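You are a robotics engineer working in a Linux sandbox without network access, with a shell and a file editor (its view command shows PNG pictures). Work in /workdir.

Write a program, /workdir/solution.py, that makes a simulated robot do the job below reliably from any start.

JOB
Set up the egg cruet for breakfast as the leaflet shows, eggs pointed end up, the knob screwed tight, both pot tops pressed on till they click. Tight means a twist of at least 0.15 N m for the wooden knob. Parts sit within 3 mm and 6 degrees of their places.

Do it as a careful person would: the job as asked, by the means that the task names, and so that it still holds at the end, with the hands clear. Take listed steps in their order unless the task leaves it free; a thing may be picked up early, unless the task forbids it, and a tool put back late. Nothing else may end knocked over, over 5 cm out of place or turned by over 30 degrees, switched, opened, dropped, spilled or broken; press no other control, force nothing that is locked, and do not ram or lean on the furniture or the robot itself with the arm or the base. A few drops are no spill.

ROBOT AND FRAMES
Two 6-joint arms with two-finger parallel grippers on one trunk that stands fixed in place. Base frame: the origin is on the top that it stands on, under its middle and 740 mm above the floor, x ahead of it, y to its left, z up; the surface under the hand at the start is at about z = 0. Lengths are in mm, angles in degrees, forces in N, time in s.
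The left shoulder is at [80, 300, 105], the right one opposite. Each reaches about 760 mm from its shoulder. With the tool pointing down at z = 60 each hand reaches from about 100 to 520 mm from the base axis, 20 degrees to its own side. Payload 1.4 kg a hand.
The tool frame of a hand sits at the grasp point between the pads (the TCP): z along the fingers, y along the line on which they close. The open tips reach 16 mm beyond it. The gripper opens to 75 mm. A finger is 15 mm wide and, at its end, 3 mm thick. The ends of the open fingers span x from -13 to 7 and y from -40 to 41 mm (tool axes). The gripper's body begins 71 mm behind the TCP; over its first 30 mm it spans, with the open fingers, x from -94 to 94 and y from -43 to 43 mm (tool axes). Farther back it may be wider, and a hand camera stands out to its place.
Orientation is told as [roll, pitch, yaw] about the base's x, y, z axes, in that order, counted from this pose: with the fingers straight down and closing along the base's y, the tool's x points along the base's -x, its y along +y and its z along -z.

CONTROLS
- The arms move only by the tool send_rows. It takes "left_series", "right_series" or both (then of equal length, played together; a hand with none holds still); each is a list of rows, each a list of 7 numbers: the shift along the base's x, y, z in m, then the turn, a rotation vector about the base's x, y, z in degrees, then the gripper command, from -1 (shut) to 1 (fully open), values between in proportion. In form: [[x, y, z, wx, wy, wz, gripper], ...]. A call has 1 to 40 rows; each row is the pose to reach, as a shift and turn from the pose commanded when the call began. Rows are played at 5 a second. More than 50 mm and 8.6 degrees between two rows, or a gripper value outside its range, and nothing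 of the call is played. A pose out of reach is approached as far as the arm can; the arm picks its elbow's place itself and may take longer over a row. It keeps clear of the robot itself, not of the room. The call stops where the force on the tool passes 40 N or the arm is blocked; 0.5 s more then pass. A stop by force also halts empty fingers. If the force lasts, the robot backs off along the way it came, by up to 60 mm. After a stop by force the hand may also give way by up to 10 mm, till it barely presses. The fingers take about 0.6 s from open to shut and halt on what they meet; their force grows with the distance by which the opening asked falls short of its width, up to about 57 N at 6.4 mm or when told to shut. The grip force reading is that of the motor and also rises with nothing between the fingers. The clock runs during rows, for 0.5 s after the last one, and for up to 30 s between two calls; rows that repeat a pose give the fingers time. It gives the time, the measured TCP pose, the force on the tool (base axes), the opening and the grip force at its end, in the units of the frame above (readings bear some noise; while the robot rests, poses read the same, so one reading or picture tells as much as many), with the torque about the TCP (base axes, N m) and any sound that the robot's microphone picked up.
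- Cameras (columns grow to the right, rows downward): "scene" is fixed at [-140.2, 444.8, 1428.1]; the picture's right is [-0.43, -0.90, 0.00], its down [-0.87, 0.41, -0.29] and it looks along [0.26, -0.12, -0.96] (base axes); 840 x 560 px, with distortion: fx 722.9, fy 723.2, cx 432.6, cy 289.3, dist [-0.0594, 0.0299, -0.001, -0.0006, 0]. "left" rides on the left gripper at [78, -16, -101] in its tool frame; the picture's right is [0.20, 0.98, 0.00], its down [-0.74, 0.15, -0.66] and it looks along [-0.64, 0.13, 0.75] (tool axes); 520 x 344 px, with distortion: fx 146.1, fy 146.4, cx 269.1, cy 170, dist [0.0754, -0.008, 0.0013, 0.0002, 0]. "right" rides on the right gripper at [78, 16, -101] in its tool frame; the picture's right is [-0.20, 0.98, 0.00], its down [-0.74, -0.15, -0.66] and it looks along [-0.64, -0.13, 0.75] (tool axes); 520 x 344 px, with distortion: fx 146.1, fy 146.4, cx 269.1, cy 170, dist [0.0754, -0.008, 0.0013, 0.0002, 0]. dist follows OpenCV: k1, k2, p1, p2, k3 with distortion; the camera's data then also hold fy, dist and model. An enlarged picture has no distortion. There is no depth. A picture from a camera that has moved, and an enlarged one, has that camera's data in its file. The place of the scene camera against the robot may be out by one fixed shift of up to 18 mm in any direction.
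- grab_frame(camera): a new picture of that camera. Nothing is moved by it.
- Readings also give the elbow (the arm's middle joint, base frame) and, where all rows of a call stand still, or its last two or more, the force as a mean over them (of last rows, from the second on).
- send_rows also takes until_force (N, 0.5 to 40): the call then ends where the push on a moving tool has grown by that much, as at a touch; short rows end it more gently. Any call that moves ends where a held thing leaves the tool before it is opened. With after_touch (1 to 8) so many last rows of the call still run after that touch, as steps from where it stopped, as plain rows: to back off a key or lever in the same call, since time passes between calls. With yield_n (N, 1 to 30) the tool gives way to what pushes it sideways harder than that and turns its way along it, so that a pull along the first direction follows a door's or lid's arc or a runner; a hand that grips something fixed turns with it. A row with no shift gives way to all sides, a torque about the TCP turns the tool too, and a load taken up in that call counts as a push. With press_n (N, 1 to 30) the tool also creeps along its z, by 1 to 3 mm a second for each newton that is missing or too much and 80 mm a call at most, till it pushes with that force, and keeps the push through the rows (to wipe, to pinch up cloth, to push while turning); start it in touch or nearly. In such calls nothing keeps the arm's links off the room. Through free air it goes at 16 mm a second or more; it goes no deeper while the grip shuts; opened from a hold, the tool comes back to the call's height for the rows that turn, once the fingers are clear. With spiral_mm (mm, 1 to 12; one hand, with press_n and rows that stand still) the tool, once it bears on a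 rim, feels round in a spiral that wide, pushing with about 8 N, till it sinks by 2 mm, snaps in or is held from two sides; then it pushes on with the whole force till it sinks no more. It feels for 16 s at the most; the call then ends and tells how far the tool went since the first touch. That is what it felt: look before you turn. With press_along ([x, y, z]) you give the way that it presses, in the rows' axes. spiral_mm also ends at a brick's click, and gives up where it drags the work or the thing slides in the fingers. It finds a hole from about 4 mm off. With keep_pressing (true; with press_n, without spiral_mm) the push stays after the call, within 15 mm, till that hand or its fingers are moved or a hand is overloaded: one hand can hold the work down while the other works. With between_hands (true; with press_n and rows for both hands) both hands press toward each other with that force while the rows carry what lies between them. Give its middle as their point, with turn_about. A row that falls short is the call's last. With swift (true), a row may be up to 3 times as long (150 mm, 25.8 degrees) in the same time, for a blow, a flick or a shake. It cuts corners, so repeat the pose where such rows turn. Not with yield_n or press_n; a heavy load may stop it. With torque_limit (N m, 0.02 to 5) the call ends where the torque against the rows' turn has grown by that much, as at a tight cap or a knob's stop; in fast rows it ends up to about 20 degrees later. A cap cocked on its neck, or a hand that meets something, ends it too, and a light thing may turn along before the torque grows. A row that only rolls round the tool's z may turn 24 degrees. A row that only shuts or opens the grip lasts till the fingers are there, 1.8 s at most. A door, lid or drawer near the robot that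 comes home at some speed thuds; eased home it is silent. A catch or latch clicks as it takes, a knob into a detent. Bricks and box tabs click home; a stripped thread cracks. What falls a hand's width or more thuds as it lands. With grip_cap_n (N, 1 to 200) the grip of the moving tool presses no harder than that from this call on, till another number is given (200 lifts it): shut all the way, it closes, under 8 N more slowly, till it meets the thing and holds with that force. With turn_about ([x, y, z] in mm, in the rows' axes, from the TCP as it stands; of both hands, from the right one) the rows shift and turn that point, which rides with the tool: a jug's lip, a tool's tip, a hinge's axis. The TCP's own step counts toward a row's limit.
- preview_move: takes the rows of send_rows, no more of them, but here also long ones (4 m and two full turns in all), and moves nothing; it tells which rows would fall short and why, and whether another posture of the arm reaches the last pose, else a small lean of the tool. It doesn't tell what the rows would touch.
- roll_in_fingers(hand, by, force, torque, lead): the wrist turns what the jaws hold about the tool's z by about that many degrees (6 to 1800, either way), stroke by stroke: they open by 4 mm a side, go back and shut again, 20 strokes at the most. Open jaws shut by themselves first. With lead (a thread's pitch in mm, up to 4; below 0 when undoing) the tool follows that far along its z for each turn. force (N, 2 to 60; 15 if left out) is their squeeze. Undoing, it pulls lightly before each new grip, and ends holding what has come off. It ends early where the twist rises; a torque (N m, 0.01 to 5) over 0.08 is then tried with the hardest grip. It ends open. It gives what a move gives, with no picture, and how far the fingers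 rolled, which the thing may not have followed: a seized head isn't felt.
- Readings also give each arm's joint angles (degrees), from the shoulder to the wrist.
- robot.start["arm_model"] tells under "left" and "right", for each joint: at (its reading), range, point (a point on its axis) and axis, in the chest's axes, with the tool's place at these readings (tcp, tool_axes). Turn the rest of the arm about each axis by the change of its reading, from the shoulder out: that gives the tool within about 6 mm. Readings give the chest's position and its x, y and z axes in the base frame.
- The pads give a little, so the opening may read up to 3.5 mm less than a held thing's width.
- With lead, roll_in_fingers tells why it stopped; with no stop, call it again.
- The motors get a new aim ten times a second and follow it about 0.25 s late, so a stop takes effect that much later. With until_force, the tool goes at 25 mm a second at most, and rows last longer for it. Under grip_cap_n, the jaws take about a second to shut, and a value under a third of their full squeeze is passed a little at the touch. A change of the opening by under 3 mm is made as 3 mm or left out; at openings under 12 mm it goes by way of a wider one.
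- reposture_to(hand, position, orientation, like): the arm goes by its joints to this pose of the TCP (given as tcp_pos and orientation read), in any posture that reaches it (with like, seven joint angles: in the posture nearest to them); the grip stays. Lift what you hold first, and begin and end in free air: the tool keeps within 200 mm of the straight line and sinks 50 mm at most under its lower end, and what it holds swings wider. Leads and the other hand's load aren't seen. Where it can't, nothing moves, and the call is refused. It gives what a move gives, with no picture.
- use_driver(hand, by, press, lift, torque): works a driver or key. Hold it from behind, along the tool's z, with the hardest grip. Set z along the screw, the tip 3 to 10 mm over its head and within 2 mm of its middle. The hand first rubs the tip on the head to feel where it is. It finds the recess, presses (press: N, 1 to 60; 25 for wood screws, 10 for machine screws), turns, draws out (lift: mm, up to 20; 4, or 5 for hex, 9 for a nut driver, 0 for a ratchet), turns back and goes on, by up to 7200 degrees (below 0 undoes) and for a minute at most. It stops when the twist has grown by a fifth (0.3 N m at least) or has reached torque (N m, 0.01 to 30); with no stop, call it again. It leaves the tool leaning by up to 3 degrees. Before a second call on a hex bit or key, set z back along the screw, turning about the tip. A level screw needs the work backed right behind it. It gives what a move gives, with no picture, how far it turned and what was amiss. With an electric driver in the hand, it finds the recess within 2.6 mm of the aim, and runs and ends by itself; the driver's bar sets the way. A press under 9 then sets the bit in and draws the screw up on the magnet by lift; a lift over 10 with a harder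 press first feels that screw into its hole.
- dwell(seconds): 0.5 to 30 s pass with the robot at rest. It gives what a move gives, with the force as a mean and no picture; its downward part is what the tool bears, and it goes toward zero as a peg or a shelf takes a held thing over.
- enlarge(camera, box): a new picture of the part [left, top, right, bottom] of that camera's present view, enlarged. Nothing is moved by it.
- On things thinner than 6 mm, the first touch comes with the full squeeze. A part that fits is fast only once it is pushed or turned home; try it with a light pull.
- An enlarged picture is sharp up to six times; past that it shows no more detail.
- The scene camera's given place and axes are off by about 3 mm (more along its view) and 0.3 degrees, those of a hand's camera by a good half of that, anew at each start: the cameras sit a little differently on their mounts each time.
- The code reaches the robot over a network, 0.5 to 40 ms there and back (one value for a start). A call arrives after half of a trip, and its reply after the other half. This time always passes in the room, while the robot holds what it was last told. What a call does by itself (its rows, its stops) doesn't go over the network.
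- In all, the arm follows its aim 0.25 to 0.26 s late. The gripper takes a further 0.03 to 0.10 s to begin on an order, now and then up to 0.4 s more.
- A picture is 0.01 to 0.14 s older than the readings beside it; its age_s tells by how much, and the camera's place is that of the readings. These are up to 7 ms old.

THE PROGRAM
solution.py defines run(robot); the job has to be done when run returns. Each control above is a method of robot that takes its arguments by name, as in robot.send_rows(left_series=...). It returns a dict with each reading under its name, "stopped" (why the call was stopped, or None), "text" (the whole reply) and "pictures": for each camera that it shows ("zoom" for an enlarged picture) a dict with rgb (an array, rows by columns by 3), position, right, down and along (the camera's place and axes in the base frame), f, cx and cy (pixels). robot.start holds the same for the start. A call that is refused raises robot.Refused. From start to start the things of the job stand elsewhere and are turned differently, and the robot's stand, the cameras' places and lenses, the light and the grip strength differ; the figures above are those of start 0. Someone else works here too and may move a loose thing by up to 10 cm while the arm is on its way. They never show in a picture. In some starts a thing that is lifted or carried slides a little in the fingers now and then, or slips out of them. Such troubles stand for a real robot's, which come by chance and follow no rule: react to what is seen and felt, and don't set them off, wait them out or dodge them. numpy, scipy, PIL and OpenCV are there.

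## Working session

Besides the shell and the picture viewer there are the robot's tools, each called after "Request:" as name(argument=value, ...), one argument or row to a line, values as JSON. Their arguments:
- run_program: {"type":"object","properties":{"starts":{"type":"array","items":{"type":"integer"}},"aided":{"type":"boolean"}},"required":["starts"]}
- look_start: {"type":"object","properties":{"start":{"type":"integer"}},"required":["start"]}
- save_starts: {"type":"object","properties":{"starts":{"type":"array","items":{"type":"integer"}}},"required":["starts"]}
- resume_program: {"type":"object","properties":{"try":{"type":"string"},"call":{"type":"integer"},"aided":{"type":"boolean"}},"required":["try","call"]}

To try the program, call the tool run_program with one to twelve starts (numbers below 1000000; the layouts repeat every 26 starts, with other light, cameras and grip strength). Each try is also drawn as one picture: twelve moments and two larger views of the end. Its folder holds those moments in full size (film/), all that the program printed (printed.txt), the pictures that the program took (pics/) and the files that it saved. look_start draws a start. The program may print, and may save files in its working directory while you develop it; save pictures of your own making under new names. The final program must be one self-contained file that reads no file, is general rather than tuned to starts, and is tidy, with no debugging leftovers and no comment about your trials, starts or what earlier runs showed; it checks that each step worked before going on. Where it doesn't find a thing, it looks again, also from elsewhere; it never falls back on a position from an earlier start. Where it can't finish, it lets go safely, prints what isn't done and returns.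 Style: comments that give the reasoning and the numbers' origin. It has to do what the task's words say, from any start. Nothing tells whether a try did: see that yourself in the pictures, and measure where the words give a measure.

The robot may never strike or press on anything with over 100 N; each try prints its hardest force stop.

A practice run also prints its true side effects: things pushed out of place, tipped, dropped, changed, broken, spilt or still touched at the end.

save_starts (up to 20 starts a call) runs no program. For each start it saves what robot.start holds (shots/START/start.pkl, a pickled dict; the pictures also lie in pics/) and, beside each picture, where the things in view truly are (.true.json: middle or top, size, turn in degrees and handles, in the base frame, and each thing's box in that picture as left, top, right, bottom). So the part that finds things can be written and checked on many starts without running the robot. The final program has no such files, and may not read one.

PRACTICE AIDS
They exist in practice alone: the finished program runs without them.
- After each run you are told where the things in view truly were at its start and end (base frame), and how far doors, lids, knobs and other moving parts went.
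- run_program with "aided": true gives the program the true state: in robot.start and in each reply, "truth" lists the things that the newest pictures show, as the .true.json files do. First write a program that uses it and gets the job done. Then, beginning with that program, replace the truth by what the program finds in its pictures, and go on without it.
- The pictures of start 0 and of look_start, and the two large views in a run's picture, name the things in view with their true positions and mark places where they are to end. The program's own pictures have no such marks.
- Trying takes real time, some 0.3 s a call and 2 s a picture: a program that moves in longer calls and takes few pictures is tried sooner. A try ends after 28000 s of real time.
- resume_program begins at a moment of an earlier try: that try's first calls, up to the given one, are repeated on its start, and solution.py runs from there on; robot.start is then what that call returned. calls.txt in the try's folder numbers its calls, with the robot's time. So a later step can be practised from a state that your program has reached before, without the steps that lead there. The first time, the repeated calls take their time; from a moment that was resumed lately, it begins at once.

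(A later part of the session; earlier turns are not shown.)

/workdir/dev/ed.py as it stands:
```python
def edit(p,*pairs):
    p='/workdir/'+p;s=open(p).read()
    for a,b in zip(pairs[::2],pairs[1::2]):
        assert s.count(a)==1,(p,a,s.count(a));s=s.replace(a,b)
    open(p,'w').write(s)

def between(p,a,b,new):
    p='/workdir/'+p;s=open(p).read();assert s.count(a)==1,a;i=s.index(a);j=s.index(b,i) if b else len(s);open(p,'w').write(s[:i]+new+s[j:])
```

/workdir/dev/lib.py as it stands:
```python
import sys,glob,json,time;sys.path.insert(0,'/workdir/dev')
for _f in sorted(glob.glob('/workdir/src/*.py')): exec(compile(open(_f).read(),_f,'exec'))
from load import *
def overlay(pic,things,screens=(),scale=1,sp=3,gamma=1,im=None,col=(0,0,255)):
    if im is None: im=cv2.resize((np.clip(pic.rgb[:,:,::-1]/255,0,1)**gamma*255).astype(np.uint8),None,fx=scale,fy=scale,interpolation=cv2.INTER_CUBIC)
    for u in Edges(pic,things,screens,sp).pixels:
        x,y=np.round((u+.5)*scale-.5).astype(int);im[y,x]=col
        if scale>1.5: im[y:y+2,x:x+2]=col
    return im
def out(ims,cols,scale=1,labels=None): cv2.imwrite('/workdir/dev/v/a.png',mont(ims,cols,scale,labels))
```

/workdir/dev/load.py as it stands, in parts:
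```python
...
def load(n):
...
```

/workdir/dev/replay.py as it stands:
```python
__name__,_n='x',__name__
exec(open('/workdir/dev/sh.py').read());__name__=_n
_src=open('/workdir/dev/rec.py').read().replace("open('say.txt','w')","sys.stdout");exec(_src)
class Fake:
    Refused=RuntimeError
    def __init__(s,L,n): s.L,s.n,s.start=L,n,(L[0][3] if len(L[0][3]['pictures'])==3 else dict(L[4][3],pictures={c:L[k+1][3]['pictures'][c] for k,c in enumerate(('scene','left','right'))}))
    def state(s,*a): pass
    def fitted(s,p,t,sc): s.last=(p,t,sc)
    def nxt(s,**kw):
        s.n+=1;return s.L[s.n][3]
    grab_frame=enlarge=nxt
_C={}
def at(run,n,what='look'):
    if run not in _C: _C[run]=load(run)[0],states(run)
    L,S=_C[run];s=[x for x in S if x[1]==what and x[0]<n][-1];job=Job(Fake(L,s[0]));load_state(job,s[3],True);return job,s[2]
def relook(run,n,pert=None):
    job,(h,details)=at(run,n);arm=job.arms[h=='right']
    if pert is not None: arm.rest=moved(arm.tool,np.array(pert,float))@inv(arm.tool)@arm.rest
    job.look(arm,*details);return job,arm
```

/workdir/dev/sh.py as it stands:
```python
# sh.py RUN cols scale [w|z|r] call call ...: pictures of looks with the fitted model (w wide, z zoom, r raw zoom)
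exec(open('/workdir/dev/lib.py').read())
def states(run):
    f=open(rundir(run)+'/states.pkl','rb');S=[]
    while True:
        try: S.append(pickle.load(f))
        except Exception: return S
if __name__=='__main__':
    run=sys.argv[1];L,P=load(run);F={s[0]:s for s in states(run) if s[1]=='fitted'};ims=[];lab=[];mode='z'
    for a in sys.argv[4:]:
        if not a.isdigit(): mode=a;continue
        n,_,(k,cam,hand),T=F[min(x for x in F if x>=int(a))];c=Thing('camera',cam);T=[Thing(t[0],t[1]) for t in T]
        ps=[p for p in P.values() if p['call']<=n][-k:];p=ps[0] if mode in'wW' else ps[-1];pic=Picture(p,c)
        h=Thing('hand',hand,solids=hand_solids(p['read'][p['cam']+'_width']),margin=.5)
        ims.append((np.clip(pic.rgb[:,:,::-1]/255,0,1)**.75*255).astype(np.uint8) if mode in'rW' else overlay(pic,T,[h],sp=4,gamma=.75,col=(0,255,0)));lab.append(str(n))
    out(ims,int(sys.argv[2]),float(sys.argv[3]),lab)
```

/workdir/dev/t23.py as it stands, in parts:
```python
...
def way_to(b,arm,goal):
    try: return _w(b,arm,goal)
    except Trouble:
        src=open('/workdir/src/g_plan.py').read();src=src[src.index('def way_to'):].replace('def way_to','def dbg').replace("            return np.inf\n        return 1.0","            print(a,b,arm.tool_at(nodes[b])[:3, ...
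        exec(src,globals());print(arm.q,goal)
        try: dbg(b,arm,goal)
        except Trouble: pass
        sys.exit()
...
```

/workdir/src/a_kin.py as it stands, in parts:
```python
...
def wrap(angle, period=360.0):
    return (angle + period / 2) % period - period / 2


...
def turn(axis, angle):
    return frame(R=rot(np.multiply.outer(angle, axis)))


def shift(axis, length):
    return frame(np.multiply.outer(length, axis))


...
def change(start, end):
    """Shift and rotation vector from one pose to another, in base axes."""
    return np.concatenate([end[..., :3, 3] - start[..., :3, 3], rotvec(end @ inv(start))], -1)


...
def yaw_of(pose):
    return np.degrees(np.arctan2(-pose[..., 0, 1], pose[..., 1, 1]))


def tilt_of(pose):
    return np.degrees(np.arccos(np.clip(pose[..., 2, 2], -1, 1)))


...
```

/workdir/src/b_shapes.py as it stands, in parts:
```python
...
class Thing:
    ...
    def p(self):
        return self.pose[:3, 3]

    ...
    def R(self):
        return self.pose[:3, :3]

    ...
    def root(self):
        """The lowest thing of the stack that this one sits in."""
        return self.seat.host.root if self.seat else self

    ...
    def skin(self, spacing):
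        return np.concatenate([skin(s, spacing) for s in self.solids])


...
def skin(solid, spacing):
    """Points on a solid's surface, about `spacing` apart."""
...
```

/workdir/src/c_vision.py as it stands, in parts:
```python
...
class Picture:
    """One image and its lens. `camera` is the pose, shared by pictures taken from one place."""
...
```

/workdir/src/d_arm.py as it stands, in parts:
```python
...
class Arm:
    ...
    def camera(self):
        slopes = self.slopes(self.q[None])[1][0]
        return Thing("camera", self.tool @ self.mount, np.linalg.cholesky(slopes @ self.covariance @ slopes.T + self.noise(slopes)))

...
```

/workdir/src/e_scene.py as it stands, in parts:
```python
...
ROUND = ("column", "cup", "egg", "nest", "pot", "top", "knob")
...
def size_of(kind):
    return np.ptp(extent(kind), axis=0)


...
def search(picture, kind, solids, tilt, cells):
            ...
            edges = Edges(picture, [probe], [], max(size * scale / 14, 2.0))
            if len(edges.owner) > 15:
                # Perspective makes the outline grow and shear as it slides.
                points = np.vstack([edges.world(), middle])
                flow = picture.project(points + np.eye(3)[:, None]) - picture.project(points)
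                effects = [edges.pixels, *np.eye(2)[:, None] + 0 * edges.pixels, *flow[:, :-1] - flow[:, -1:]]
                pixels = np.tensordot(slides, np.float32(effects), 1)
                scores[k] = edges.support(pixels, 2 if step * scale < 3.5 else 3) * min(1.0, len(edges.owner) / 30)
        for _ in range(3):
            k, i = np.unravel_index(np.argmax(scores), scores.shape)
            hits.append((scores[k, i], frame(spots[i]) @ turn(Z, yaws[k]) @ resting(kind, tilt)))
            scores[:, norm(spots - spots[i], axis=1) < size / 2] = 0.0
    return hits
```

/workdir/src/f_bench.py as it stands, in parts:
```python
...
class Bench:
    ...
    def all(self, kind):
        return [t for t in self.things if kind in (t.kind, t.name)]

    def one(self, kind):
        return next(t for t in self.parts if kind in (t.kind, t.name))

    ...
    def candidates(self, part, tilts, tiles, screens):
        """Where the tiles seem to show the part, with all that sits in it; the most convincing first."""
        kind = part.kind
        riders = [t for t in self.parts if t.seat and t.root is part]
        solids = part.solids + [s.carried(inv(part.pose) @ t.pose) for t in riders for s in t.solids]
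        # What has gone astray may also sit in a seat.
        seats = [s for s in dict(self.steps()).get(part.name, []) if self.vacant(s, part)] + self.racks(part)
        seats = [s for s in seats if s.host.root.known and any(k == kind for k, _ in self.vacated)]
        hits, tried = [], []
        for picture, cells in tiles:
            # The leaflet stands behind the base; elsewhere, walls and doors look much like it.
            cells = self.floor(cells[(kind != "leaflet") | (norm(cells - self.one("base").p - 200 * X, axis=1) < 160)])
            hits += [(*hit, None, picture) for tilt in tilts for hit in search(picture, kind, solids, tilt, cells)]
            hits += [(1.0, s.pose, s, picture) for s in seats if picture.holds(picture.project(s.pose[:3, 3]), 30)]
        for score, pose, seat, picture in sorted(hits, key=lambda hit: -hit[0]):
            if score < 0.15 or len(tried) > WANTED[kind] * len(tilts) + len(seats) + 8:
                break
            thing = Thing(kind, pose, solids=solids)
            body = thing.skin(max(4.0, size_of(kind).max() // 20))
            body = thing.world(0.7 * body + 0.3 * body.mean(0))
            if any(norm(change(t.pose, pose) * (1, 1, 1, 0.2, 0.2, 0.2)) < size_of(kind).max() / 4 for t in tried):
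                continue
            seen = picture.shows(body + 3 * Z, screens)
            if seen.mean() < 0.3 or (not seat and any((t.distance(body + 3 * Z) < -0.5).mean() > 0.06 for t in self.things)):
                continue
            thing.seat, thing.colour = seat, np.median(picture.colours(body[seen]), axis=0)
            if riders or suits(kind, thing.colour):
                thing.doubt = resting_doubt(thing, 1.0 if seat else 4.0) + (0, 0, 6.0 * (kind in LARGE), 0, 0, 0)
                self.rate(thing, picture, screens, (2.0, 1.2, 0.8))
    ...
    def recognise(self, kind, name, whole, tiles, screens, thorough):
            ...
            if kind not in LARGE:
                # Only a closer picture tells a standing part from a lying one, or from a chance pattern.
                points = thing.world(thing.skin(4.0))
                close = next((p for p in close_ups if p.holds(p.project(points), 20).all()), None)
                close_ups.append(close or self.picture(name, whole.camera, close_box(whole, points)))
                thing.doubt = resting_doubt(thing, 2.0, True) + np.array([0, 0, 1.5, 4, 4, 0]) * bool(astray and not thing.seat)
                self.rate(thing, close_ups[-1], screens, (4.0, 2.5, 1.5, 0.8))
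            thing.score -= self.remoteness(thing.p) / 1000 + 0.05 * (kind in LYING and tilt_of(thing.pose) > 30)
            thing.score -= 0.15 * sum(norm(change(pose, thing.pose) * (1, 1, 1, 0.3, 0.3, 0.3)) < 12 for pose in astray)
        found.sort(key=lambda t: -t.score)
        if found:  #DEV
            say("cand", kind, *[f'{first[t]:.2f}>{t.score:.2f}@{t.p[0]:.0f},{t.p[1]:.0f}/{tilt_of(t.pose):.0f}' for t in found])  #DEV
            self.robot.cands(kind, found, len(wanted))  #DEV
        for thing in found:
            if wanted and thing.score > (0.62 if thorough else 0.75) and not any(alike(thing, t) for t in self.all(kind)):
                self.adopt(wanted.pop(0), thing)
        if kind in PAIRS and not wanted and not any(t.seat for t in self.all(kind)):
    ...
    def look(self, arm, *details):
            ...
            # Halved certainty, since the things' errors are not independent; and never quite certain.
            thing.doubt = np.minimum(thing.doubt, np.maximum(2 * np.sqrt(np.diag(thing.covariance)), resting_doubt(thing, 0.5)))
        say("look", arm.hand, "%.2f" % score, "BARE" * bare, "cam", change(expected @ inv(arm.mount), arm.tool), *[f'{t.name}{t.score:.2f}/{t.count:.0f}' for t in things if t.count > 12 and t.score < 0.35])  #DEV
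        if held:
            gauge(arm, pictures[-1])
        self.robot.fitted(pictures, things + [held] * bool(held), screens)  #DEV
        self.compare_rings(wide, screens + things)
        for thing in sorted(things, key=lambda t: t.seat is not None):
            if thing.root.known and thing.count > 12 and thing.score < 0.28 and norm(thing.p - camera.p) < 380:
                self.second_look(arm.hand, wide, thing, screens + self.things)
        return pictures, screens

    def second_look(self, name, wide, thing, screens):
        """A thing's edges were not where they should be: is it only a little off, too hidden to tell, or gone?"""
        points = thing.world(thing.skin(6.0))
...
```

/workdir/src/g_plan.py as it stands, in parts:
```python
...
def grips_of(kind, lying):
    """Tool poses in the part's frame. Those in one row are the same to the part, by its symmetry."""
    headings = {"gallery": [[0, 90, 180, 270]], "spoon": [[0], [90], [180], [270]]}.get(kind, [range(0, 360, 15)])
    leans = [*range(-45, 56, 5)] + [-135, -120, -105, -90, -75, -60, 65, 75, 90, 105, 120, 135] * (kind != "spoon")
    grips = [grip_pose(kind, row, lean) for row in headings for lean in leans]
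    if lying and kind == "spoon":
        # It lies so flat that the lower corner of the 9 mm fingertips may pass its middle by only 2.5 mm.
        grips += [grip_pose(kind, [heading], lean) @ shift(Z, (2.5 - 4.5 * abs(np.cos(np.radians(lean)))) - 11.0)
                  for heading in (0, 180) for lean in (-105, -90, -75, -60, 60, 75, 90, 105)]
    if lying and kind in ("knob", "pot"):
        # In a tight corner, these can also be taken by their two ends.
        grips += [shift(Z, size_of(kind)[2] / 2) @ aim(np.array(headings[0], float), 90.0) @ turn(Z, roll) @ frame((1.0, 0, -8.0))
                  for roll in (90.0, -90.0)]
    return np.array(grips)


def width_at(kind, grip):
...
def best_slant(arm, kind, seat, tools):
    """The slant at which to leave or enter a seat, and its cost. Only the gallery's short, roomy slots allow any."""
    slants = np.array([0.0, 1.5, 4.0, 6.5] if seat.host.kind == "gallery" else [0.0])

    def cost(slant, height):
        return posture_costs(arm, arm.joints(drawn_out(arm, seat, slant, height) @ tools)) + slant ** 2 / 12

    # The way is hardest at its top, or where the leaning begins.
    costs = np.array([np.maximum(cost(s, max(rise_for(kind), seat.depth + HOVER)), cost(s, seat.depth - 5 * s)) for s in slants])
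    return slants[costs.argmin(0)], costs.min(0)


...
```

```bash
cd /workdir; export OMP_NUM_THREADS=1; cat dev/t27.py; python - <<'E'
exec(open('/workdir/dev/replay.py').read())
L=load('26_59')[0]
T=[(n,name,kw.get('camera')) for n,name,kw,r,t in L if r.get('truth')];print(len(T),T[:5],T[-5:])
for n in (0,T[-1][0]): print(n,[(t['name'],t.get('centre'),t.get('yaw')) for t in L[n][3]['truth']])
for n in (30,300,585,616,640,1000):
    job,_=at('26_59',n+10);print(n,[(t.name,t.p.round(1),yaw_of(t.pose).round(1)) for t in job.all('tray')+job.all('block')+job.all('base')])
E
tail -20 runs/026_start59/printed.txt | cut -c1-1500
```

```text
exec(open('/workdir/dev/lib.py').read())
for run in sys.argv[1:]:
    L,P=load(run);T={}
    for n,name,kw,r,tag in L:
        t=r.get('truth')
        if t:
            for x in (t['things'] if isinstance(t,dict) and 'things' in t else t): T[x['name']]=(n,x)
    print(run)
    for k,(n,x) in T.items(): print('  ',n,{a:b for a,b in x.items() if a not in('box','boxes')})
1157 [(0, 'start', None), (1, 'send_rows', None), (2, 'send_rows', None), (3, 'send_rows', None), (4, 'send_rows', None)] [(1152, 'grab_frame', 'right'), (1153, 'enlarge', 'right'), (1154, 'send_rows', None), (1155, 'send_rows', None), (1156, 'send_rows', None)]
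0 [('cruet base', [370.0, 119.0, 63.0], -105.0), ('column', [430.0, 322.0, 45.0], -90.0), ('boiled egg', [335.0, 492.0, 32.0], -90.0), ('teal egg cup', [267.0, 398.0, 27.0], -177.0), ('boiled egg', [335.0, 407.0, 32.0], -90.0), ('teal egg cup', [240.0, 322.0, 27.0], -90.0), ('boiled egg', [430.0, 492.0, 32.0], -90.0), ('teal egg cup', [335.0, 322.0, 27.0], -90.0), ('boiled egg', [430.0, 407.0, 32.0], -90.0), ('salt pot', [350.0, -198.0, 31.0], -90.0), ('pepper pot', [350.0, -264.0, 31.0], -90.0), ('spoon gallery', [335.0, -105.0, 13.0], -78.0), ('egg spoon', [440.0, -98.0, 61.0], -90.0), ('egg spoon', [440.0, -148.0, 61.0], -90.0), ('egg spoon', [440.0, -198.0, 61.0], -90.0), ('egg spoon', [440.0, -248.0, 61.0], -90.0)]
1156 [('cruet base', [370.0, 119.0, 63.0], -105.0), ('column', [370.0, 119.0, 55.0], -119.0), ('teal egg cup', [404.0, 61.0, 37.0], -43.0), ('boiled egg', [336.0, 177.0, 67.0], -180.0), ('teal egg cup', [336.0, 177.0, 37.0], 93.0), ('boiled egg', [404.0, 60.0, 67.0], -164.0), ('teal egg cup', [429.0, 153.0, 37.0], -60.0), ('boiled egg', [429.0, 153.0, 67.0], -89.0), ('teal egg cup', [312.0, 84.0, 37.0], -90.0), ('boiled egg', [313.0, 83.0, 67.0], -180.0), ('salt pot', [395.0, 213.0, 41.0], -29.0), ('pepper pot', [345.0, 24.0, 41.0], -44.0), ('spoon gallery', [370.0, 119.0, 104.0], -105.0), ('egg spoon', [380.0, 153.0, 83.0], 165.0), ('egg spoon', [336.0, 127.0, 83.0], -105.0), ('egg spoon', [362.0, 84.0, 83.0], -15.0)]
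30 [('tray', array([ 335.1, -177.7,    0. ]), np.float64(0.8)), ('tray', array([333.2, 402.8,   0. ]), np.float64(0.3)), ('block', array([ 441.6, -175.9,    4. ]), np.float64(0.5)), ('base', array([369.8, 112.8,   0. ]), np.float64(75.6))]
300 [('tray', array([ 334.5, -178.3,    0. ]), np.float64(0.3)), ('tray', array([333.8, 401.3,   0. ]), np.float64(-0.0)), ('block', array([ 441.2, -177.5,    4. ]), np.float64(0.2)), ('base', array([370., 114.,   0.]), np.float64(75.6))]
585 [('tray', array([ 336.6, -179.2,    0. ]), np.float64(0.4)), ('tray', array([334.3, 401. ,   0. ]), np.float64(-0.0)), ('block', array([ 441.8, -179.5,    4. ]), np.float64(0.0)), ('base', array([370.8, 113.4,   0. ]), np.float64(75.7))]
616 [('tray', array([ 335.5, -181. ,    0. ]), np.float64(0.5)), ('tray', array([334.3, 401. ,   0. ]), np.float64(-0.0)), ('block', array([ 445.1, -180.2,    4. ]), np.float64(-2.1)), ('base', array([370.8, 114.9,   0. ]), np.float64(75.4))]
640 [('tray', array([ 335.2, -181.1,    0. ]), np.float64(0.4)), ('tray', array([334.3, 401.2,   0. ]), np.float64(-0.0)), ('block', array([ 445.7, -180.3,    4. ]), np.float64(-2.4)), ('base', array([369.7, 114.4,   0. ]), np.float64(75.2))]
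1000 [('tray', array([ 333. , -184.8,    0. ]), np.float64(-0.9)), ('tray', array([335.6, 404. ,   0. ]), np.float64(0.5)), ('block', array([ 447.7, -184.7,    4. ]), np.float64(-0.7)), ('base', array([373.8, 116.4,   0. ]), np.float64(75.9))]
Setback: the right hand does not come to its mark
The cruet is set up.
```

```bash
cd /workdir; export OMP_NUM_THREADS=1; grep "cand tray" runs/02[456]_*/say.txt | sed 's/runs.//;s/.say.txt//' | cut -c1-140; rm -f dev/v/a.png; python - <<'E'
exec(open('/workdir/dev/replay.py').read())
L,P=load('26_48');S=[p for k,p in P.items() if p['cam']=='scene' and 'dist' in p and np.any(p['dist']) and 0<p['call']<60]
out([p['rgb'][:,:,::-1].copy() for p in S],2,1,[str(p['call']) for p in S])
E
```

```text
024_start1:5 cand tray 1.25>1.25@352,519/0 1.10>1.10@355,-64/0 0.62>0.62@277,520/0
024_start12:5 cand tray 1.23>1.23@337,517/0 1.23>1.23@336,-64/0 0.62>0.62@261,515/0 0.56>0.56@462,517/0
024_start13:5 cand tray 1.48>1.48@343,506/0 1.41>1.41@334,-75/0 0.63>0.63@266,510/0
024_start18:6 cand tray 1.23>1.23@333,-77/0 1.01>1.01@335,498/0 0.64>0.64@358,201/0
024_start19:5 cand tray 1.27>1.27@348,-172/0 1.25>1.25@346,406/0
024_start25:7 cand tray 1.30>1.30@279,-114/0 1.29>1.29@280,459/0
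024_start4:6 cand tray 1.35>1.35@334,100/0 1.33>1.33@331,-479/0 0.60>0.60@258,-470/0
024_start6:5 cand tray 1.04>1.04@324,-227/0 0.77>0.77@296,347/0
024_start7:5 cand tray 1.33>1.33@324,413/0 1.22>1.22@328,-166/0 0.61>0.61@236,412/0
024_start8:6 cand tray 1.00>1.00@328,492/0
024_start8:48 cand tray 0.95>0.95@320,-81/0
025_start28:5 cand tray 1.32>1.32@339,390/0 1.23>1.23@343,-183/0
025_start29:5 cand tray 1.34>1.34@323,-369/0 1.31>1.31@325,211/0 0.74>0.74@164,-373/0
025_start30:6 cand tray 1.40>1.40@331,106/0 1.30>1.30@329,-473/0 0.58>0.58@172,-465/0
025_start31:6 cand tray 1.35>1.35@329,367/0 1.29>1.29@332,-213/0
025_start32:6 cand tray 1.32>1.32@316,373/0 1.27>1.27@336,-208/0 0.75>0.74@479,-662/0 0.69>0.69@220,-662/0
025_start33:7 cand tray 1.12>1.12@332,402/0 1.09>1.09@331,-179/0 0.64>0.64@176,-183/0
025_start35:5 cand tray 1.40>1.40@332,-70/0 1.39>1.39@340,507/0 0.99>0.99@178,-514/0 0.91>0.91@321,-513/0 0.87>0.87@383,218/0
025_start36:6 cand tray 1.30>1.30@338,399/0 1.28>1.28@339,-182/0
025_start51:7 cand tray 1.27>1.27@286,434/0 1.09>1.09@286,-135/0 1.07>1.07@391,-575/0
025_start53:5 cand tray 1.31>1.31@344,511/0 1.22>1.22@345,-68/0 0.83>0.83@364,224/0 0.79>0.79@303,-504/0 0.69>0.69@188,-528/0
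026_start39:5 cand tray 1.39>1.39@341,-75/0 1.26>1.26@351,505/0
026_start46:6 cand tray 1.38>1.38@343,99/0 1.34>1.34@338,-479/0
026_start48:6 cand tray 0.91>0.91@316,287/0 0.68>0.68@204,-275/0 0.60>0.60@371,-285/0
026_start48:26 cand tray 0.98>0.98@327,-268/0
026_start48:206 cand tray 0.84>0.84@330,-303/0
026_start48:316 cand tray 0.59>0.59@356,-286/0
026_start48:324 cand tray 1.22>1.22@351,-291/0
026_start57:6 cand tray 1.08>1.08@334,365/0 1.07>1.07@340,-211/0 0.67>0.67@246,-214/0 0.57>0.57@247,368/0
026_start58:7 cand tray 1.28>1.28@319,353/0 1.27>1.27@342,-226/0
026_start59:6 cand tray 1.03>1.03@337,-185/0 0.95>0.95@330,377/0 0.70>0.70@368,-633/0 0.71>0.69@504,-651/0 0.62>0.62@184,-184/0
026_start61:5 cand tray 1.39>1.39@324,-79/0 1.22>1.22@333,498/0 0.56>0.56@166,492/0
026_start62:7 cand tray 1.20>1.20@323,-158/0 1.04>1.04@325,425/0 1.01>1.01@417,-596/0 0.91>0.90@565,-596/0 0.76>0.76@162,-158/0
026_start77:7 cand tray 1.37>1.37@295,-118/0 1.24>1.24@294,449/0
026_start79:6 cand tray 1.18>1.18@330,-65/0 1.05>1.05@328,509/0 0.60>0.60@179,-63/0
```

View /workdir/dev/v/a.png

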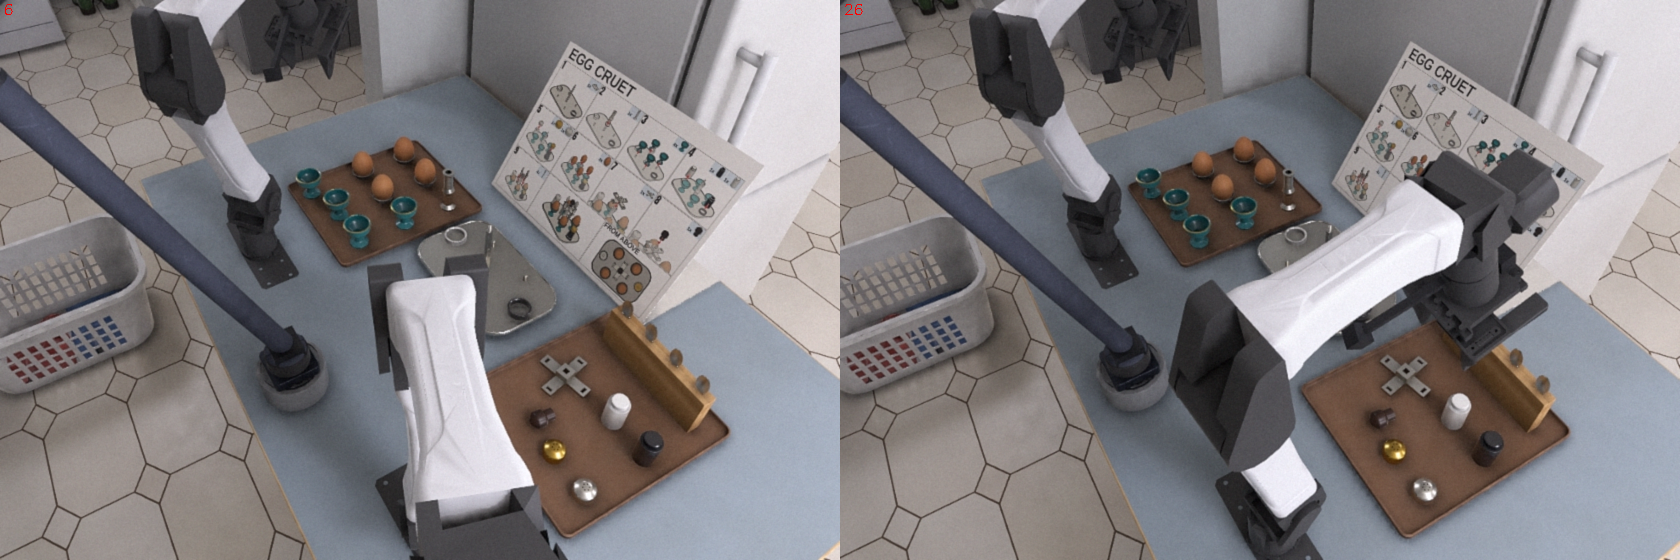

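```bash
cd /workdir; export OMP_NUM_THREADS=1; rm -f dev/v/a.png; awk '$1<=62' runs/026_start48/say.txt | grep -v travel | cut -c1-200; python - <<'E'
exec(open('/workdir/dev/replay.py').read())
L,P=load('26_48');ims=[]
for n in (32,340):
    job,_=at('26_48',n);print(job.eye.p,[(t.name,t.p.round(1),yaw_of(t.pose).round(1)) for t in job.all('tray')+job.all('block')+job.all('base')])
    ims.append(overlay(Picture(P[26],job.eye),job.things,[],sp=3,col=(0,255,0)))
print([(t['name'],t.get('centre'),t.get('yaw')) for t in L[0][3]['truth']])
out(ims,2,1)
E
```

```text
6 cand base 0.89>0.89@372,17/0
6 cand tray 0.91>0.91@316,287/0 0.68>0.68@204,-275/0 0.60>0.60@371,-285/0
6 cand leaflet 1.17>1.17@527,8/30 0.70>0.70@531,121/30
6 cand block 1.03>1.03@461,-286/0
11 eye [-0.   -0.    3.41] [0.56 0.44 0.79 0.71]
13 cand cup 1.18>1.23@204,371/0 1.19>1.15@316,200/0 1.17>1.12@222,286/0 1.16>1.11@222,201/0
15 cand egg 1.28>1.24@317,286/0 1.18>1.17@412,369/0 1.22>1.15@318,370/0
16 cand gallery 0.97>1.04@355,-219/0
17 cand column 0.86>1.07@411,199/0
19 cand pot 1.27>1.08@367,-313/0 0.98>1.00@364,-379/0
21 cand top 1.27>1.38@261,-309/0 0.89>1.00@259,-376/0 0.66>0.42@355,-98/0
22 cand knob 0.96>1.19@293,-263/88
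26 cand tray 0.98>0.98@327,-268/0
29 missing ['egg']
33 look left 0.63  cam [  4.24 -16.78   3.55   1.6   -3.26   0.15] tray0.20/18
35 look left 0.69  cam [ 0.6  -0.92  1.5  -0.14  0.15 -0.05]
37 look left 0.58  cam [-0.18 -1.16 -1.3   0.51  0.4  -0.12]
39 look left 0.83  cam [-0.89 -0.13 -0.02  0.19 -0.12  0.08]
39 errors True [ -6.43 -18.6   -2.4    0.13   0.28  -0.13  -0.53  -0.6   -0.61  -2.03   2.21  -0.12   0.02  -0.12   0.04   0.     0.06   0.01]
43 look right 0.59  cam [  4.51 -16.4   -6.12   1.27   1.93  -5.25] knob0.34/24
45 look right 0.52  cam [1.72 2.57 1.36 0.16 1.56 0.13] nest0.07/14
47 look right 0.65  cam [-1.04  0.63 -0.83 -0.57 -0.53  0.13] spoon0.26/13
49 look right 0.69  cam [-0.53  1.81 -0.02 -0.28 -0.23  0.1 ]
49 errors True [ 10.64 -18.12  -1.17   0.11  -0.08   0.1    0.4    0.36   0.47   1.23  -0.82  -5.84  -0.11  -0.16   0.09  -0.09  -0.08   0.03]
51 look right 0.54  cam [ 0.88 -2.53  1.49 -0.62 -0.37 -0.24] tray0.10/65 cup0.17/23
59 look right 0.51  cam [ 0.47  0.91  0.05  0.14 -0.19  0.01] nest0.29/20Traceback (most recent call last):
  File "<stdin>", line 4, in <module>
  File "<string>", line 15, in at
IndexError: list index out of range
```

View /workdir/dev/v/a.png

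```text
The path /workdir/dev/v/a.png does not exist. Please provide a valid path.
```

```bash
cd /workdir; export OMP_NUM_THREADS=1; rm -f dev/v/a.png; python - <<'E' | sed 's/np.float64//g;s/array//g'
exec(open('/workdir/dev/replay.py').read())
L,P=load('26_48');ims=[]
for n in (33,66,340):
    job,_=at('26_48',n);print(job.eye.p,[(t.name,t.p.round(1),yaw_of(t.pose).round(1)) for t in job.all('tray')+job.all('block')+job.all('base')+job.all('pot')+job.all('column')])
    ims.append(overlay(Picture(P[26],job.eye),job.things,[],sp=3,col=(0,255,0)))
print([(t['name'],t.get('centre'),t.get('yaw')) for t in L[0][3]['truth']])
out(ims[::2],2,1)
E
```

```text
[ -83.7  -551.1   789.11] [('tray', ([315.9, 280.8,   0. ]), (-0.8)), ('tray', ([ 326.6, -268.2,    0. ]), (89.1)), ('block', ([ 458.1, -291.4,    0. ]), (-1.8)), ('base', ([368. ,  11.3,   0. ]), (88.6)), ('salt', ([ 366.9, -313.1,    0. ]), (-0.0)), ('pepper', ([ 364.5, -379.5,    0. ]), (-0.0)), ('column', ([411.2, 199.5,   4. ]), (-0.0))]
[ -83.7  -551.1   789.11] [('tray', ([316.4, 284.1,   0. ]), (-0.4)), ('tray', ([ 333. , -261.6,    0. ]), (88.1)), ('block', ([ 457.8, -290.6,    0. ]), (-1.8)), ('base', ([367.8,  10.5,   0. ]), (88.9)), ('salt', ([ 367.2, -313.8,    0. ]), (-0.0)), ('pepper', ([ 364.8, -379.5,    0. ]), (-0.0)), ('column', ([411.5, 198.8,   4. ]), (-0.0))]
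[ -74.74 -557.82  786.77] [('tray', ([317.4, 285. ,   0. ]), (-0.1)), ('tray', ([ 351.1, -289.5,    0. ]), (-2.0)), ('block', ([ 456.9, -293.4,    4. ]), (-1.6)), ('base', ([369.7,  10.3,   0. ]), (88.7)), ('salt', ([ 366.5, -314.6,    4. ]), (-0.0)), ('pepper', ([ 365. , -381.2,    4. ]), (-0.0)), ('column', ([369.7,  10.3,  14. ]), (88.7))]
[('cruet base', [365.0, 27.0, 63.0], -91.0), ('column', [408.0, 216.0, 45.0], -90.0), ('teal egg cup', [200.0, 387.0, 27.0], 119.0), ('boiled egg', [314.0, 386.0, 32.0], -90.0), ('teal egg cup', [218.0, 301.0, 27.0], -90.0), ('boiled egg', [313.0, 301.0, 32.0], -90.0), ('teal egg cup', [218.0, 216.0, 27.0], -90.0), ('boiled egg', [409.0, 386.0, 32.0], -90.0), ('teal egg cup', [313.0, 216.0, 27.0], -90.0), ('boiled egg', [408.0, 301.0, 32.0], -90.0), ('salt pot', [362.0, -299.0, 31.0], -92.0), ('pepper pot', [359.0, -365.0, 31.0], -92.0), ('spoon gallery', [350.0, -206.0, 13.0], -80.0), ('egg spoon', [455.0, -202.0, 61.0], -92.0), ('egg spoon', [453.0, -252.0, 61.0], -92.0), ('egg spoon', [452.0, -302.0, 61.0], -92.0)]
```

View /workdir/dev/v/a.png

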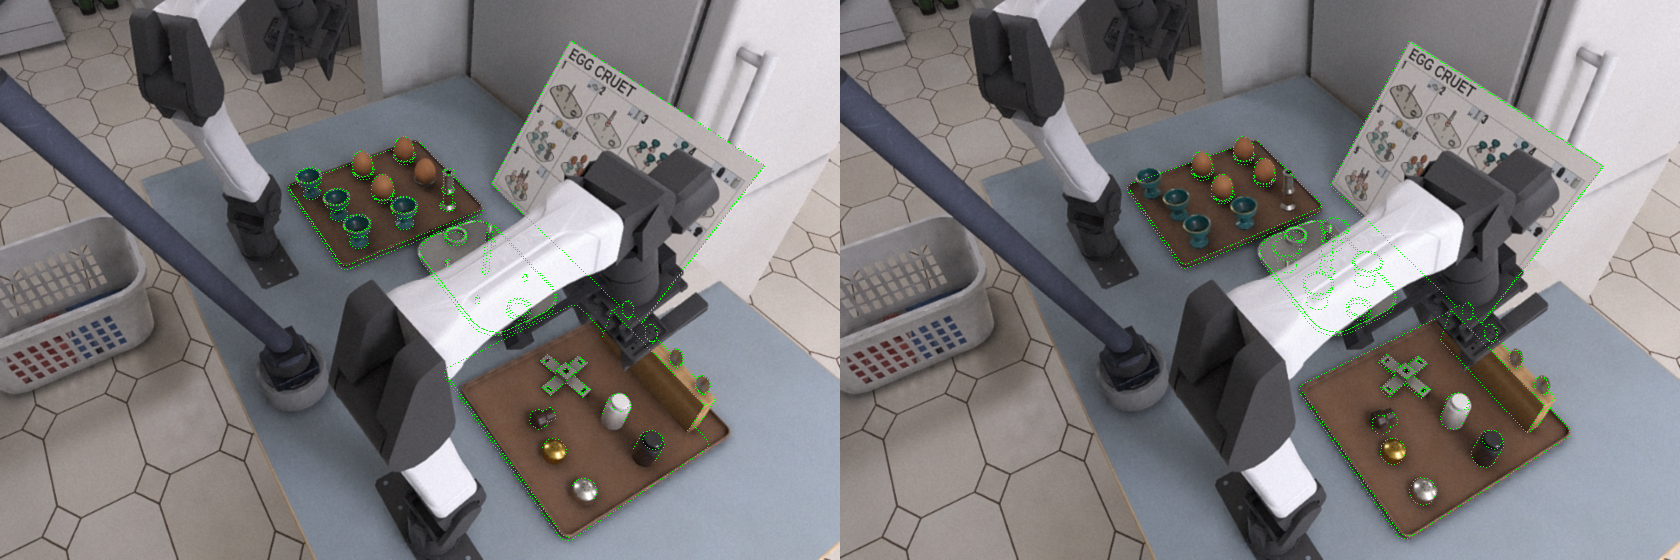

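```bash
cd /workdir; export OMP_NUM_THREADS=1; cat > /tmp/e.py <<'E'
exec(open('dev/ed.py').read())
edit('src/e_scene.py','''        for _ in range(3):
            k, i = np.unravel_index''','''        for _ in range(5 if kind == "tray" else 3):
            k, i = np.unravel_index''','''            scores[:, norm(spots - spots[i], axis=1) < size / 2] = 0.0
''','''            # A tray is nearly square and fits two of its own edges crosswise too, so both turns stay in the running.
            rivals = (np.abs(wrap(yaws - yaws[k], 180.0)) < 45) | (kind != "tray")
            scores[np.ix_(rivals, norm(spots - spots[i], axis=1) < size / 2)] = 0.0
''')
edit('src/f_bench.py','''        kind = part.kind
        riders =''','''        kind, size = part.kind, size_of(part.kind).max()
        riders =''','''thing.skin(max(4.0, size_of(kind).max() // 20))''','''thing.skin(max(4.0, size // 20))''',
'''norm(change(t.pose, pose) * (1, 1, 1, 0.2, 0.2, 0.2)) < size_of(kind).max() / 4 for t in tried''','''norm(change(t.pose, pose) / np.repeat((size, 250), 3)) < 0.25 for t in tried''',
'''            thing.score -= 0.15 * sum(''','''            if kind == "tray" and self.all("base"):
                # The trays flank the base; the grain of a wooden table can look like one farther off.
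                thing.score -= max(norm(thing.p - self.one("base").p) - 400, 0) / 1000
            thing.score -= 0.15 * sum(''',
'''            if thing.root.known and thing.count > 12 and thing.score < 0.28 and norm(thing.p - camera.p) < 380:
                self.second_look(arm.hand, wide, thing, screens + self.things)
''','''            if thing.root.known and thing.count > 12 and thing.score < 0.28 and norm(thing.p - camera.p) < 380:
                self.second_look(arm.hand, wide, thing, screens + self.things)
            if thing.kind in ROUND and 30 < tilt_of(thing.pose) < 150:
                # Nothing shows how a lying part has rolled, so its y axis is kept level, for the jaws to close along.
                thing.pose = thing.pose @ turn(Z, np.degrees(np.arctan2(-thing.R[2, 1], -thing.R[2, 0])))
''')
edit('src/g_plan.py','''                  for roll in (90.0, -90.0)]
    return np.array(grips)
''','''                  for roll in (90.0, -90.0)]
    # The slim parts are taken 2.5 mm less deep when they lie, which keeps the fingertips 5 mm over the table.
    return np.array(grips) @ shift(Z, -2.5 * (lying and kind in ("knob", "column")))
''','np.array([0.0, 1.5, 4.0, 6.5] if','np.array([6.5, 4.0, 1.5, 0.0] if')
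E
python /tmp/e.py; cat dev/t29.py; python dev/t29.py 26_61 26_59 26_62 26_79 26_77 26_57 26_46 26_48 26_39 | cut -c1-200
```

```text
# spoon insertions: tip offset (slot frame) at hover and after first steps
exec(open('/workdir/dev/replay.py').read())
for run in sys.argv[1:]:
    L,P=load(run);S=states(run);_C[run]=L,S
    for s in S:
        if s[1]=='bring' and s[2]==('hovering',):
            job=Job(Fake(L,s[0]));load_state(job,s[3],True);arm=[a for a in job.arms if a.held][0]
            if arm.held.kind!='spoon': continue
            sp=arm.tool@arm.in_hand;seat=min(dict(job.steps())['spoon'],key=lambda x:norm(x.pose[:2,3]-sp[:2,3]))
            M=inv(seat.pose@shift(Z,72.));cam=(M@arm.tool@arm.mount)[:3,3];row=[(M@sp)[:3,3]]
            for k in (1,2):
                if L[s[0]+k][1]=='send_rows':
                    arm.note(dict(L[s[0]+k][3],stopped=None,heard=None));row.append((M@arm.tool@arm.in_hand)[:3,3])
            print(run,s[0],arm.hand[0],'cam',cam.round(),*[r.round(1) for r in row],'MISS' if row[-1][2]>-2 else '')
26_61 870 r cam [-134.   16.   90.] [-0.9  0.7  2.5] [-1.  -0.4 -4.9] [ -1.4  -0.5 -10.8] 
26_61 915 l cam [105.  13. 179.] [ 0.9 -0.8  4.2] [ 0.5  0.4 -1.8] [ 0.8  0.5 -8. ] 
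26_61 953 l cam [-130.  -25.  114.] [-0.7 -1.   2.8] [ 0.4 -0.6  2.1] [ 0.3 -0.8  1.8] MISS
26_61 973 l cam [-133.  -27.  110.] [-0.9 -2.7  4.5] [-0.3 -2.   1.1] [ 3.2 -1.9  0.8] MISS
26_61 987 l cam [-129.  -24.  109.] [-0.7  0.1  3.7] [-0.8  0.6  1.5] [2.2 0.3 1.2] MISS
26_61 1004 l cam [-131.  -24.  105.] [-0.2 -0.7  2.8] [ 0.2 -0.8  1.8] [ 0.3 -1.   1.6] MISS
26_61 1018 l cam [-133.  -27.  102.] [-1.3 -2.3  3.3] [-1.5 -1.2 -3.3] [-1.7 -0.9 -9.8] 
26_61 1067 r cam [-138.   17.   84.] [-1.3  1.5  3.3] [-0.2  1.5 -3.7] [ -0.1   0.9 -10.8] 
26_61 1112 l cam [-132.  -13.  103.] [-1.3  0.5  4.9] [-1.3  0.9 -3.3] [-0.5  0.2 -9.7] 
26_59 904 r cam [-131.   16.  131.] [-0.7  0.   5.6] [-0.9  0.   1.9] [-0.7 -0.  -5.4] 
26_59 945 l cam [110.  14. 172.] [ 0.5 -0.3  3.8] [ 1.3 -0.4 -0.4] [ 1.1 -0.2 -8.5] 
26_59 988 l cam [-134.  -15.   89.] [-0.6  0.2  4.6] [-0.9  0.3 -3.9] [ -1.7   0.5 -11.5] 
26_59 1028 l cam [-116.  -36.  160.] [ 0.3 -0.9  4.5] [ 0.2 -0.4 -2.1] [ 0.2 -0.3 -7.8] 
26_59 1082 r cam [ -16. -132.  130.] [-0.4 -0.   3.6] [0.3 1.  2.2] [-0.  -2.3 -3.7] 
26_59 1119 r cam [-132.   19.  131.] [-1.1  1.3  3.6] [ 1.7 -0.3  0.8] [1.7 0.3 0.1] MISS
26_59 1135 r cam [-131.   19.  132.] [-1.9  0.8  5.6] [-1.4  1.4  0.8] [-1.8  0.3 -4.9] 
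26_62 868 r cam [-133.   19.  131.] [-1.2 -0.6  6.3] [-0.7  0.1  2.7] [-1.   0.1 -6.9] 
26_62 917 l cam [110.   9. 179.] [ 1.6 -0.7  6. ] [ 1.4 -0.2 -0.6] [ 0.7  0.5 -6.7] 
26_62 965 l cam [-135.  -20.   86.] [-1.5 -0.8  4.5] [-0.9 -0.4 -1.8] [-0.6 -0.6 -7.2] 
26_62 1003 r cam [-134.   12.   86.] [-0.7 -1.2  2.7] [ 0.6 -0.3  0.3] [ 1.4  0.6 -0.1] MISS
26_62 1018 r cam [-133.   11.   89.] [-0.7 -2.1  5.4] [-1.  -2.   1.9] [-0.1 -1.  -4.8] 
26_62 1062 r cam [-132.   20.  128.] [-1.5  0.4  4.2] [-0.6  0.1  1. ] [0.7 0.2 0.5] MISS
26_79 936 l cam [131.  28. 128.] [0.  1.6 4.3] [-0.1  0.5  0.3] [-0.7  0.7 -9. ] 
26_79 979 l cam [  16. -136.   86.] [-0.8 -1.3  3.8] [ 0.2 -0.7 -2.8] [  0.6  -0.7 -10. ] 
26_79 1021 r cam [-133.   18.   89.] [-0.7  1.2  3.9] [-0.3  1.1 -4.2] [ -0.5   0.8 -11.2] 
26_79 1064 l cam [114.  13. 175.] [ 0.9 -0.3  3.4] [ 0.4  0.3 -0.5] [ 0.7 -0.1 -8.9] 
26_79 1106 r cam [-132.   18.   96.] [-1.3  0.2  4.1] [-0.7 -0.3 -4.7] [ -1.1   0.4 -10. ] 
26_79 1148 l cam [-132.  -15.   99.] [-0.8  1.1  4.2] [-0.6 -0.  -2.2] [ -0.8   0.5 -10.1] 
26_77 878 r cam [-138.   20.   94.] [-1.   0.5  2.1] [-1.4  0.7 -3.4] [-1.   0.8 -9.2] 
26_77 920 l cam [104.  12. 179.] [0.8 0.2 3.8] [-0.   0.3  0.7] [ 0.7 -0.2 -6.2] 
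26_77 958 r cam [-137.   21.   94.] [-0.3  1.   3.6] [-0.1 -0.1 -0.2] [-1.2  0.  -8.4] 
26_77 1001 l cam [-132.  -16.  121.] [-1.  -1.5  3.8] [-0.6 -0.4 -2.9] [ -0.6  -0.9 -10.9] 
26_77 1045 l cam [-131.  -15.  100.] [-0.3 -0.2  3.1] [ 0.1  0.7 -3.4] [ -1.1   0.3 -10.3] 
26_57 847 r cam [-128.   19.  130.] [-0.6  0.3  4.3] [-0.7  0.8 -0.3] [-0.4  0.6 -7.3] 
26_57 890 l cam [123.  14. 144.] [ 1.3 -0.9  2.9] [ 1.3 -0.3 -3.2] [  0.6  -0.2 -10.7] 
26_57 934 r cam [-132.   11.   89.] [-0.4 -1.   4.3] [-0.3 -0.4  2.5] [-1.5 -1.3 -4. ] 
26_57 974 l cam [-130.  -20.  122.] [-0.3 -0.7  2.8] [-0.7 -1.1 -1.2] [-0.7 -1.1 -9.3] 
26_57 1019 r cam [-131.   11.   90.] [-0.5 -0.5  4.4] [ 0.4 -0.3 -0.4] [ 0.3 -0.8 -5.1] 
26_57 1054 r cam [-127.   18.  128.] [-1.1  0.2  2.7] [-0.5 -0.3 -2.6] [-0.7  0.3 -7.3] 
26_46 906 r cam [ -21. -131.  124.] [-0.6 -0.6  3.2] [ 0.6 -0.6 -3.5] [ -0.1   0.2 -10.4] 
26_46 950 r cam [108. -22. 168.] [ 0.3 -0.7  3.1] [ 0.8 -0.7 -2.6] [ 1.  -0.6 -8.3] 
26_46 993 r cam [ 23. 134. 117.] [1.3 0.8 4.3] [ 0.4  0.5 -1.5] [ 0.4 -0.9 -8.1] 
26_46 1027 r cam [-122.   35.  156.] [0.2 1.9 3.4] [-0.2 -0.3 -2.9] [-0.3 -0.2 -9.8] 
26_46 1070 r cam [-120.   12.  159.] [-1.6 -0.4  2.9] [-0.3 -0.5 -2.9] [ 0.3 -0.  -9.6] 
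26_48 1046 r cam [-122.   17.  145.] [-1.1  1.   3.7] [-1.9 -0.9 -3.1] [-1.  -0.1 -9.7] 
26_48 1083 r cam [ 19. 136.  84.] [1.2 0.2 3.8] [ 2.1 -0.  -2.5] [-0.  -0.2 -7.4] 
26_48 1142 r cam [-117.   14.  142.] [-0.2 -0.4  4.1] [-0.3 -1.  -1.7] [ 0.2  0.5 -7.2] 
26_48 1188 l cam [-126.  -22.  142.] [-0.5 -0.2  4.9] [-0.4 -1.1  0.4] [-0.8 -1.5 -7.2] 
26_48 1240 r cam [-122.   12.  139.] [-1.  -1.8  2.9] [-1.2 -0.3 -0.4] [-0.2 -0.4 -6.5] 
26_48 1284 r cam [-120.   24.  148.] [-0.7  0.7  5. ] [-0.8  1.   1.1] [-0.4  0.9 -5.3] 
26_39 870 r cam [-136.   20.   93.] [-1.2  1.1  2.2] [-0.2  1.   0.7] [-3.2  0.2 -6.2] 
26_39 923 l cam [103.  14. 179.] [0.8 0.6 3.5] [ 2.2  0.9 -1.4] [ 0.7  0.2 -6.6] 
26_39 962 l cam [-124.  -15.  125.] [-0.9  0.1  5.2] [-0.7 -0.7 -2.9] [ -0.9  -0.1 -10.7] 
26_39 1013 l cam [-101.  -13.  177.] [-1.3  0.2  3.2] [-0.6  0.3 -3.4] [-0.6 -0.  -9.7] 
26_39 1050 l cam [-181.   30.  104.] [-155.4  -94.9  -19. ] [-156.6  -94.3  -25.3] [-156.7  -94.2  -32.2] 
26_39 1104 r cam [-137.   21.   91.] [-1.   0.3  3.7] [-2.5 -2.1  0.9] [-1.9 -0.9 -6.6] 
26_39 1155 l cam [-131.  -15.  102.] [-1.7  0.7  3.6] [-1.  -0.2 -2.6] [-0.5 -0.7 -9.7] 
26_39 1192 l cam [-103.  -38.  173.] [-0.2 -2.3  4.2] [-0.4 -0.7 -2.8] [-0.6 -0.  -9.7] 
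26_39 1229 l cam [-132.  -15.   86.] [-1.1 -0.1  3. ] [-0.9  0.4 -3.2] [ -0.8   0.4 -11.1] 
```

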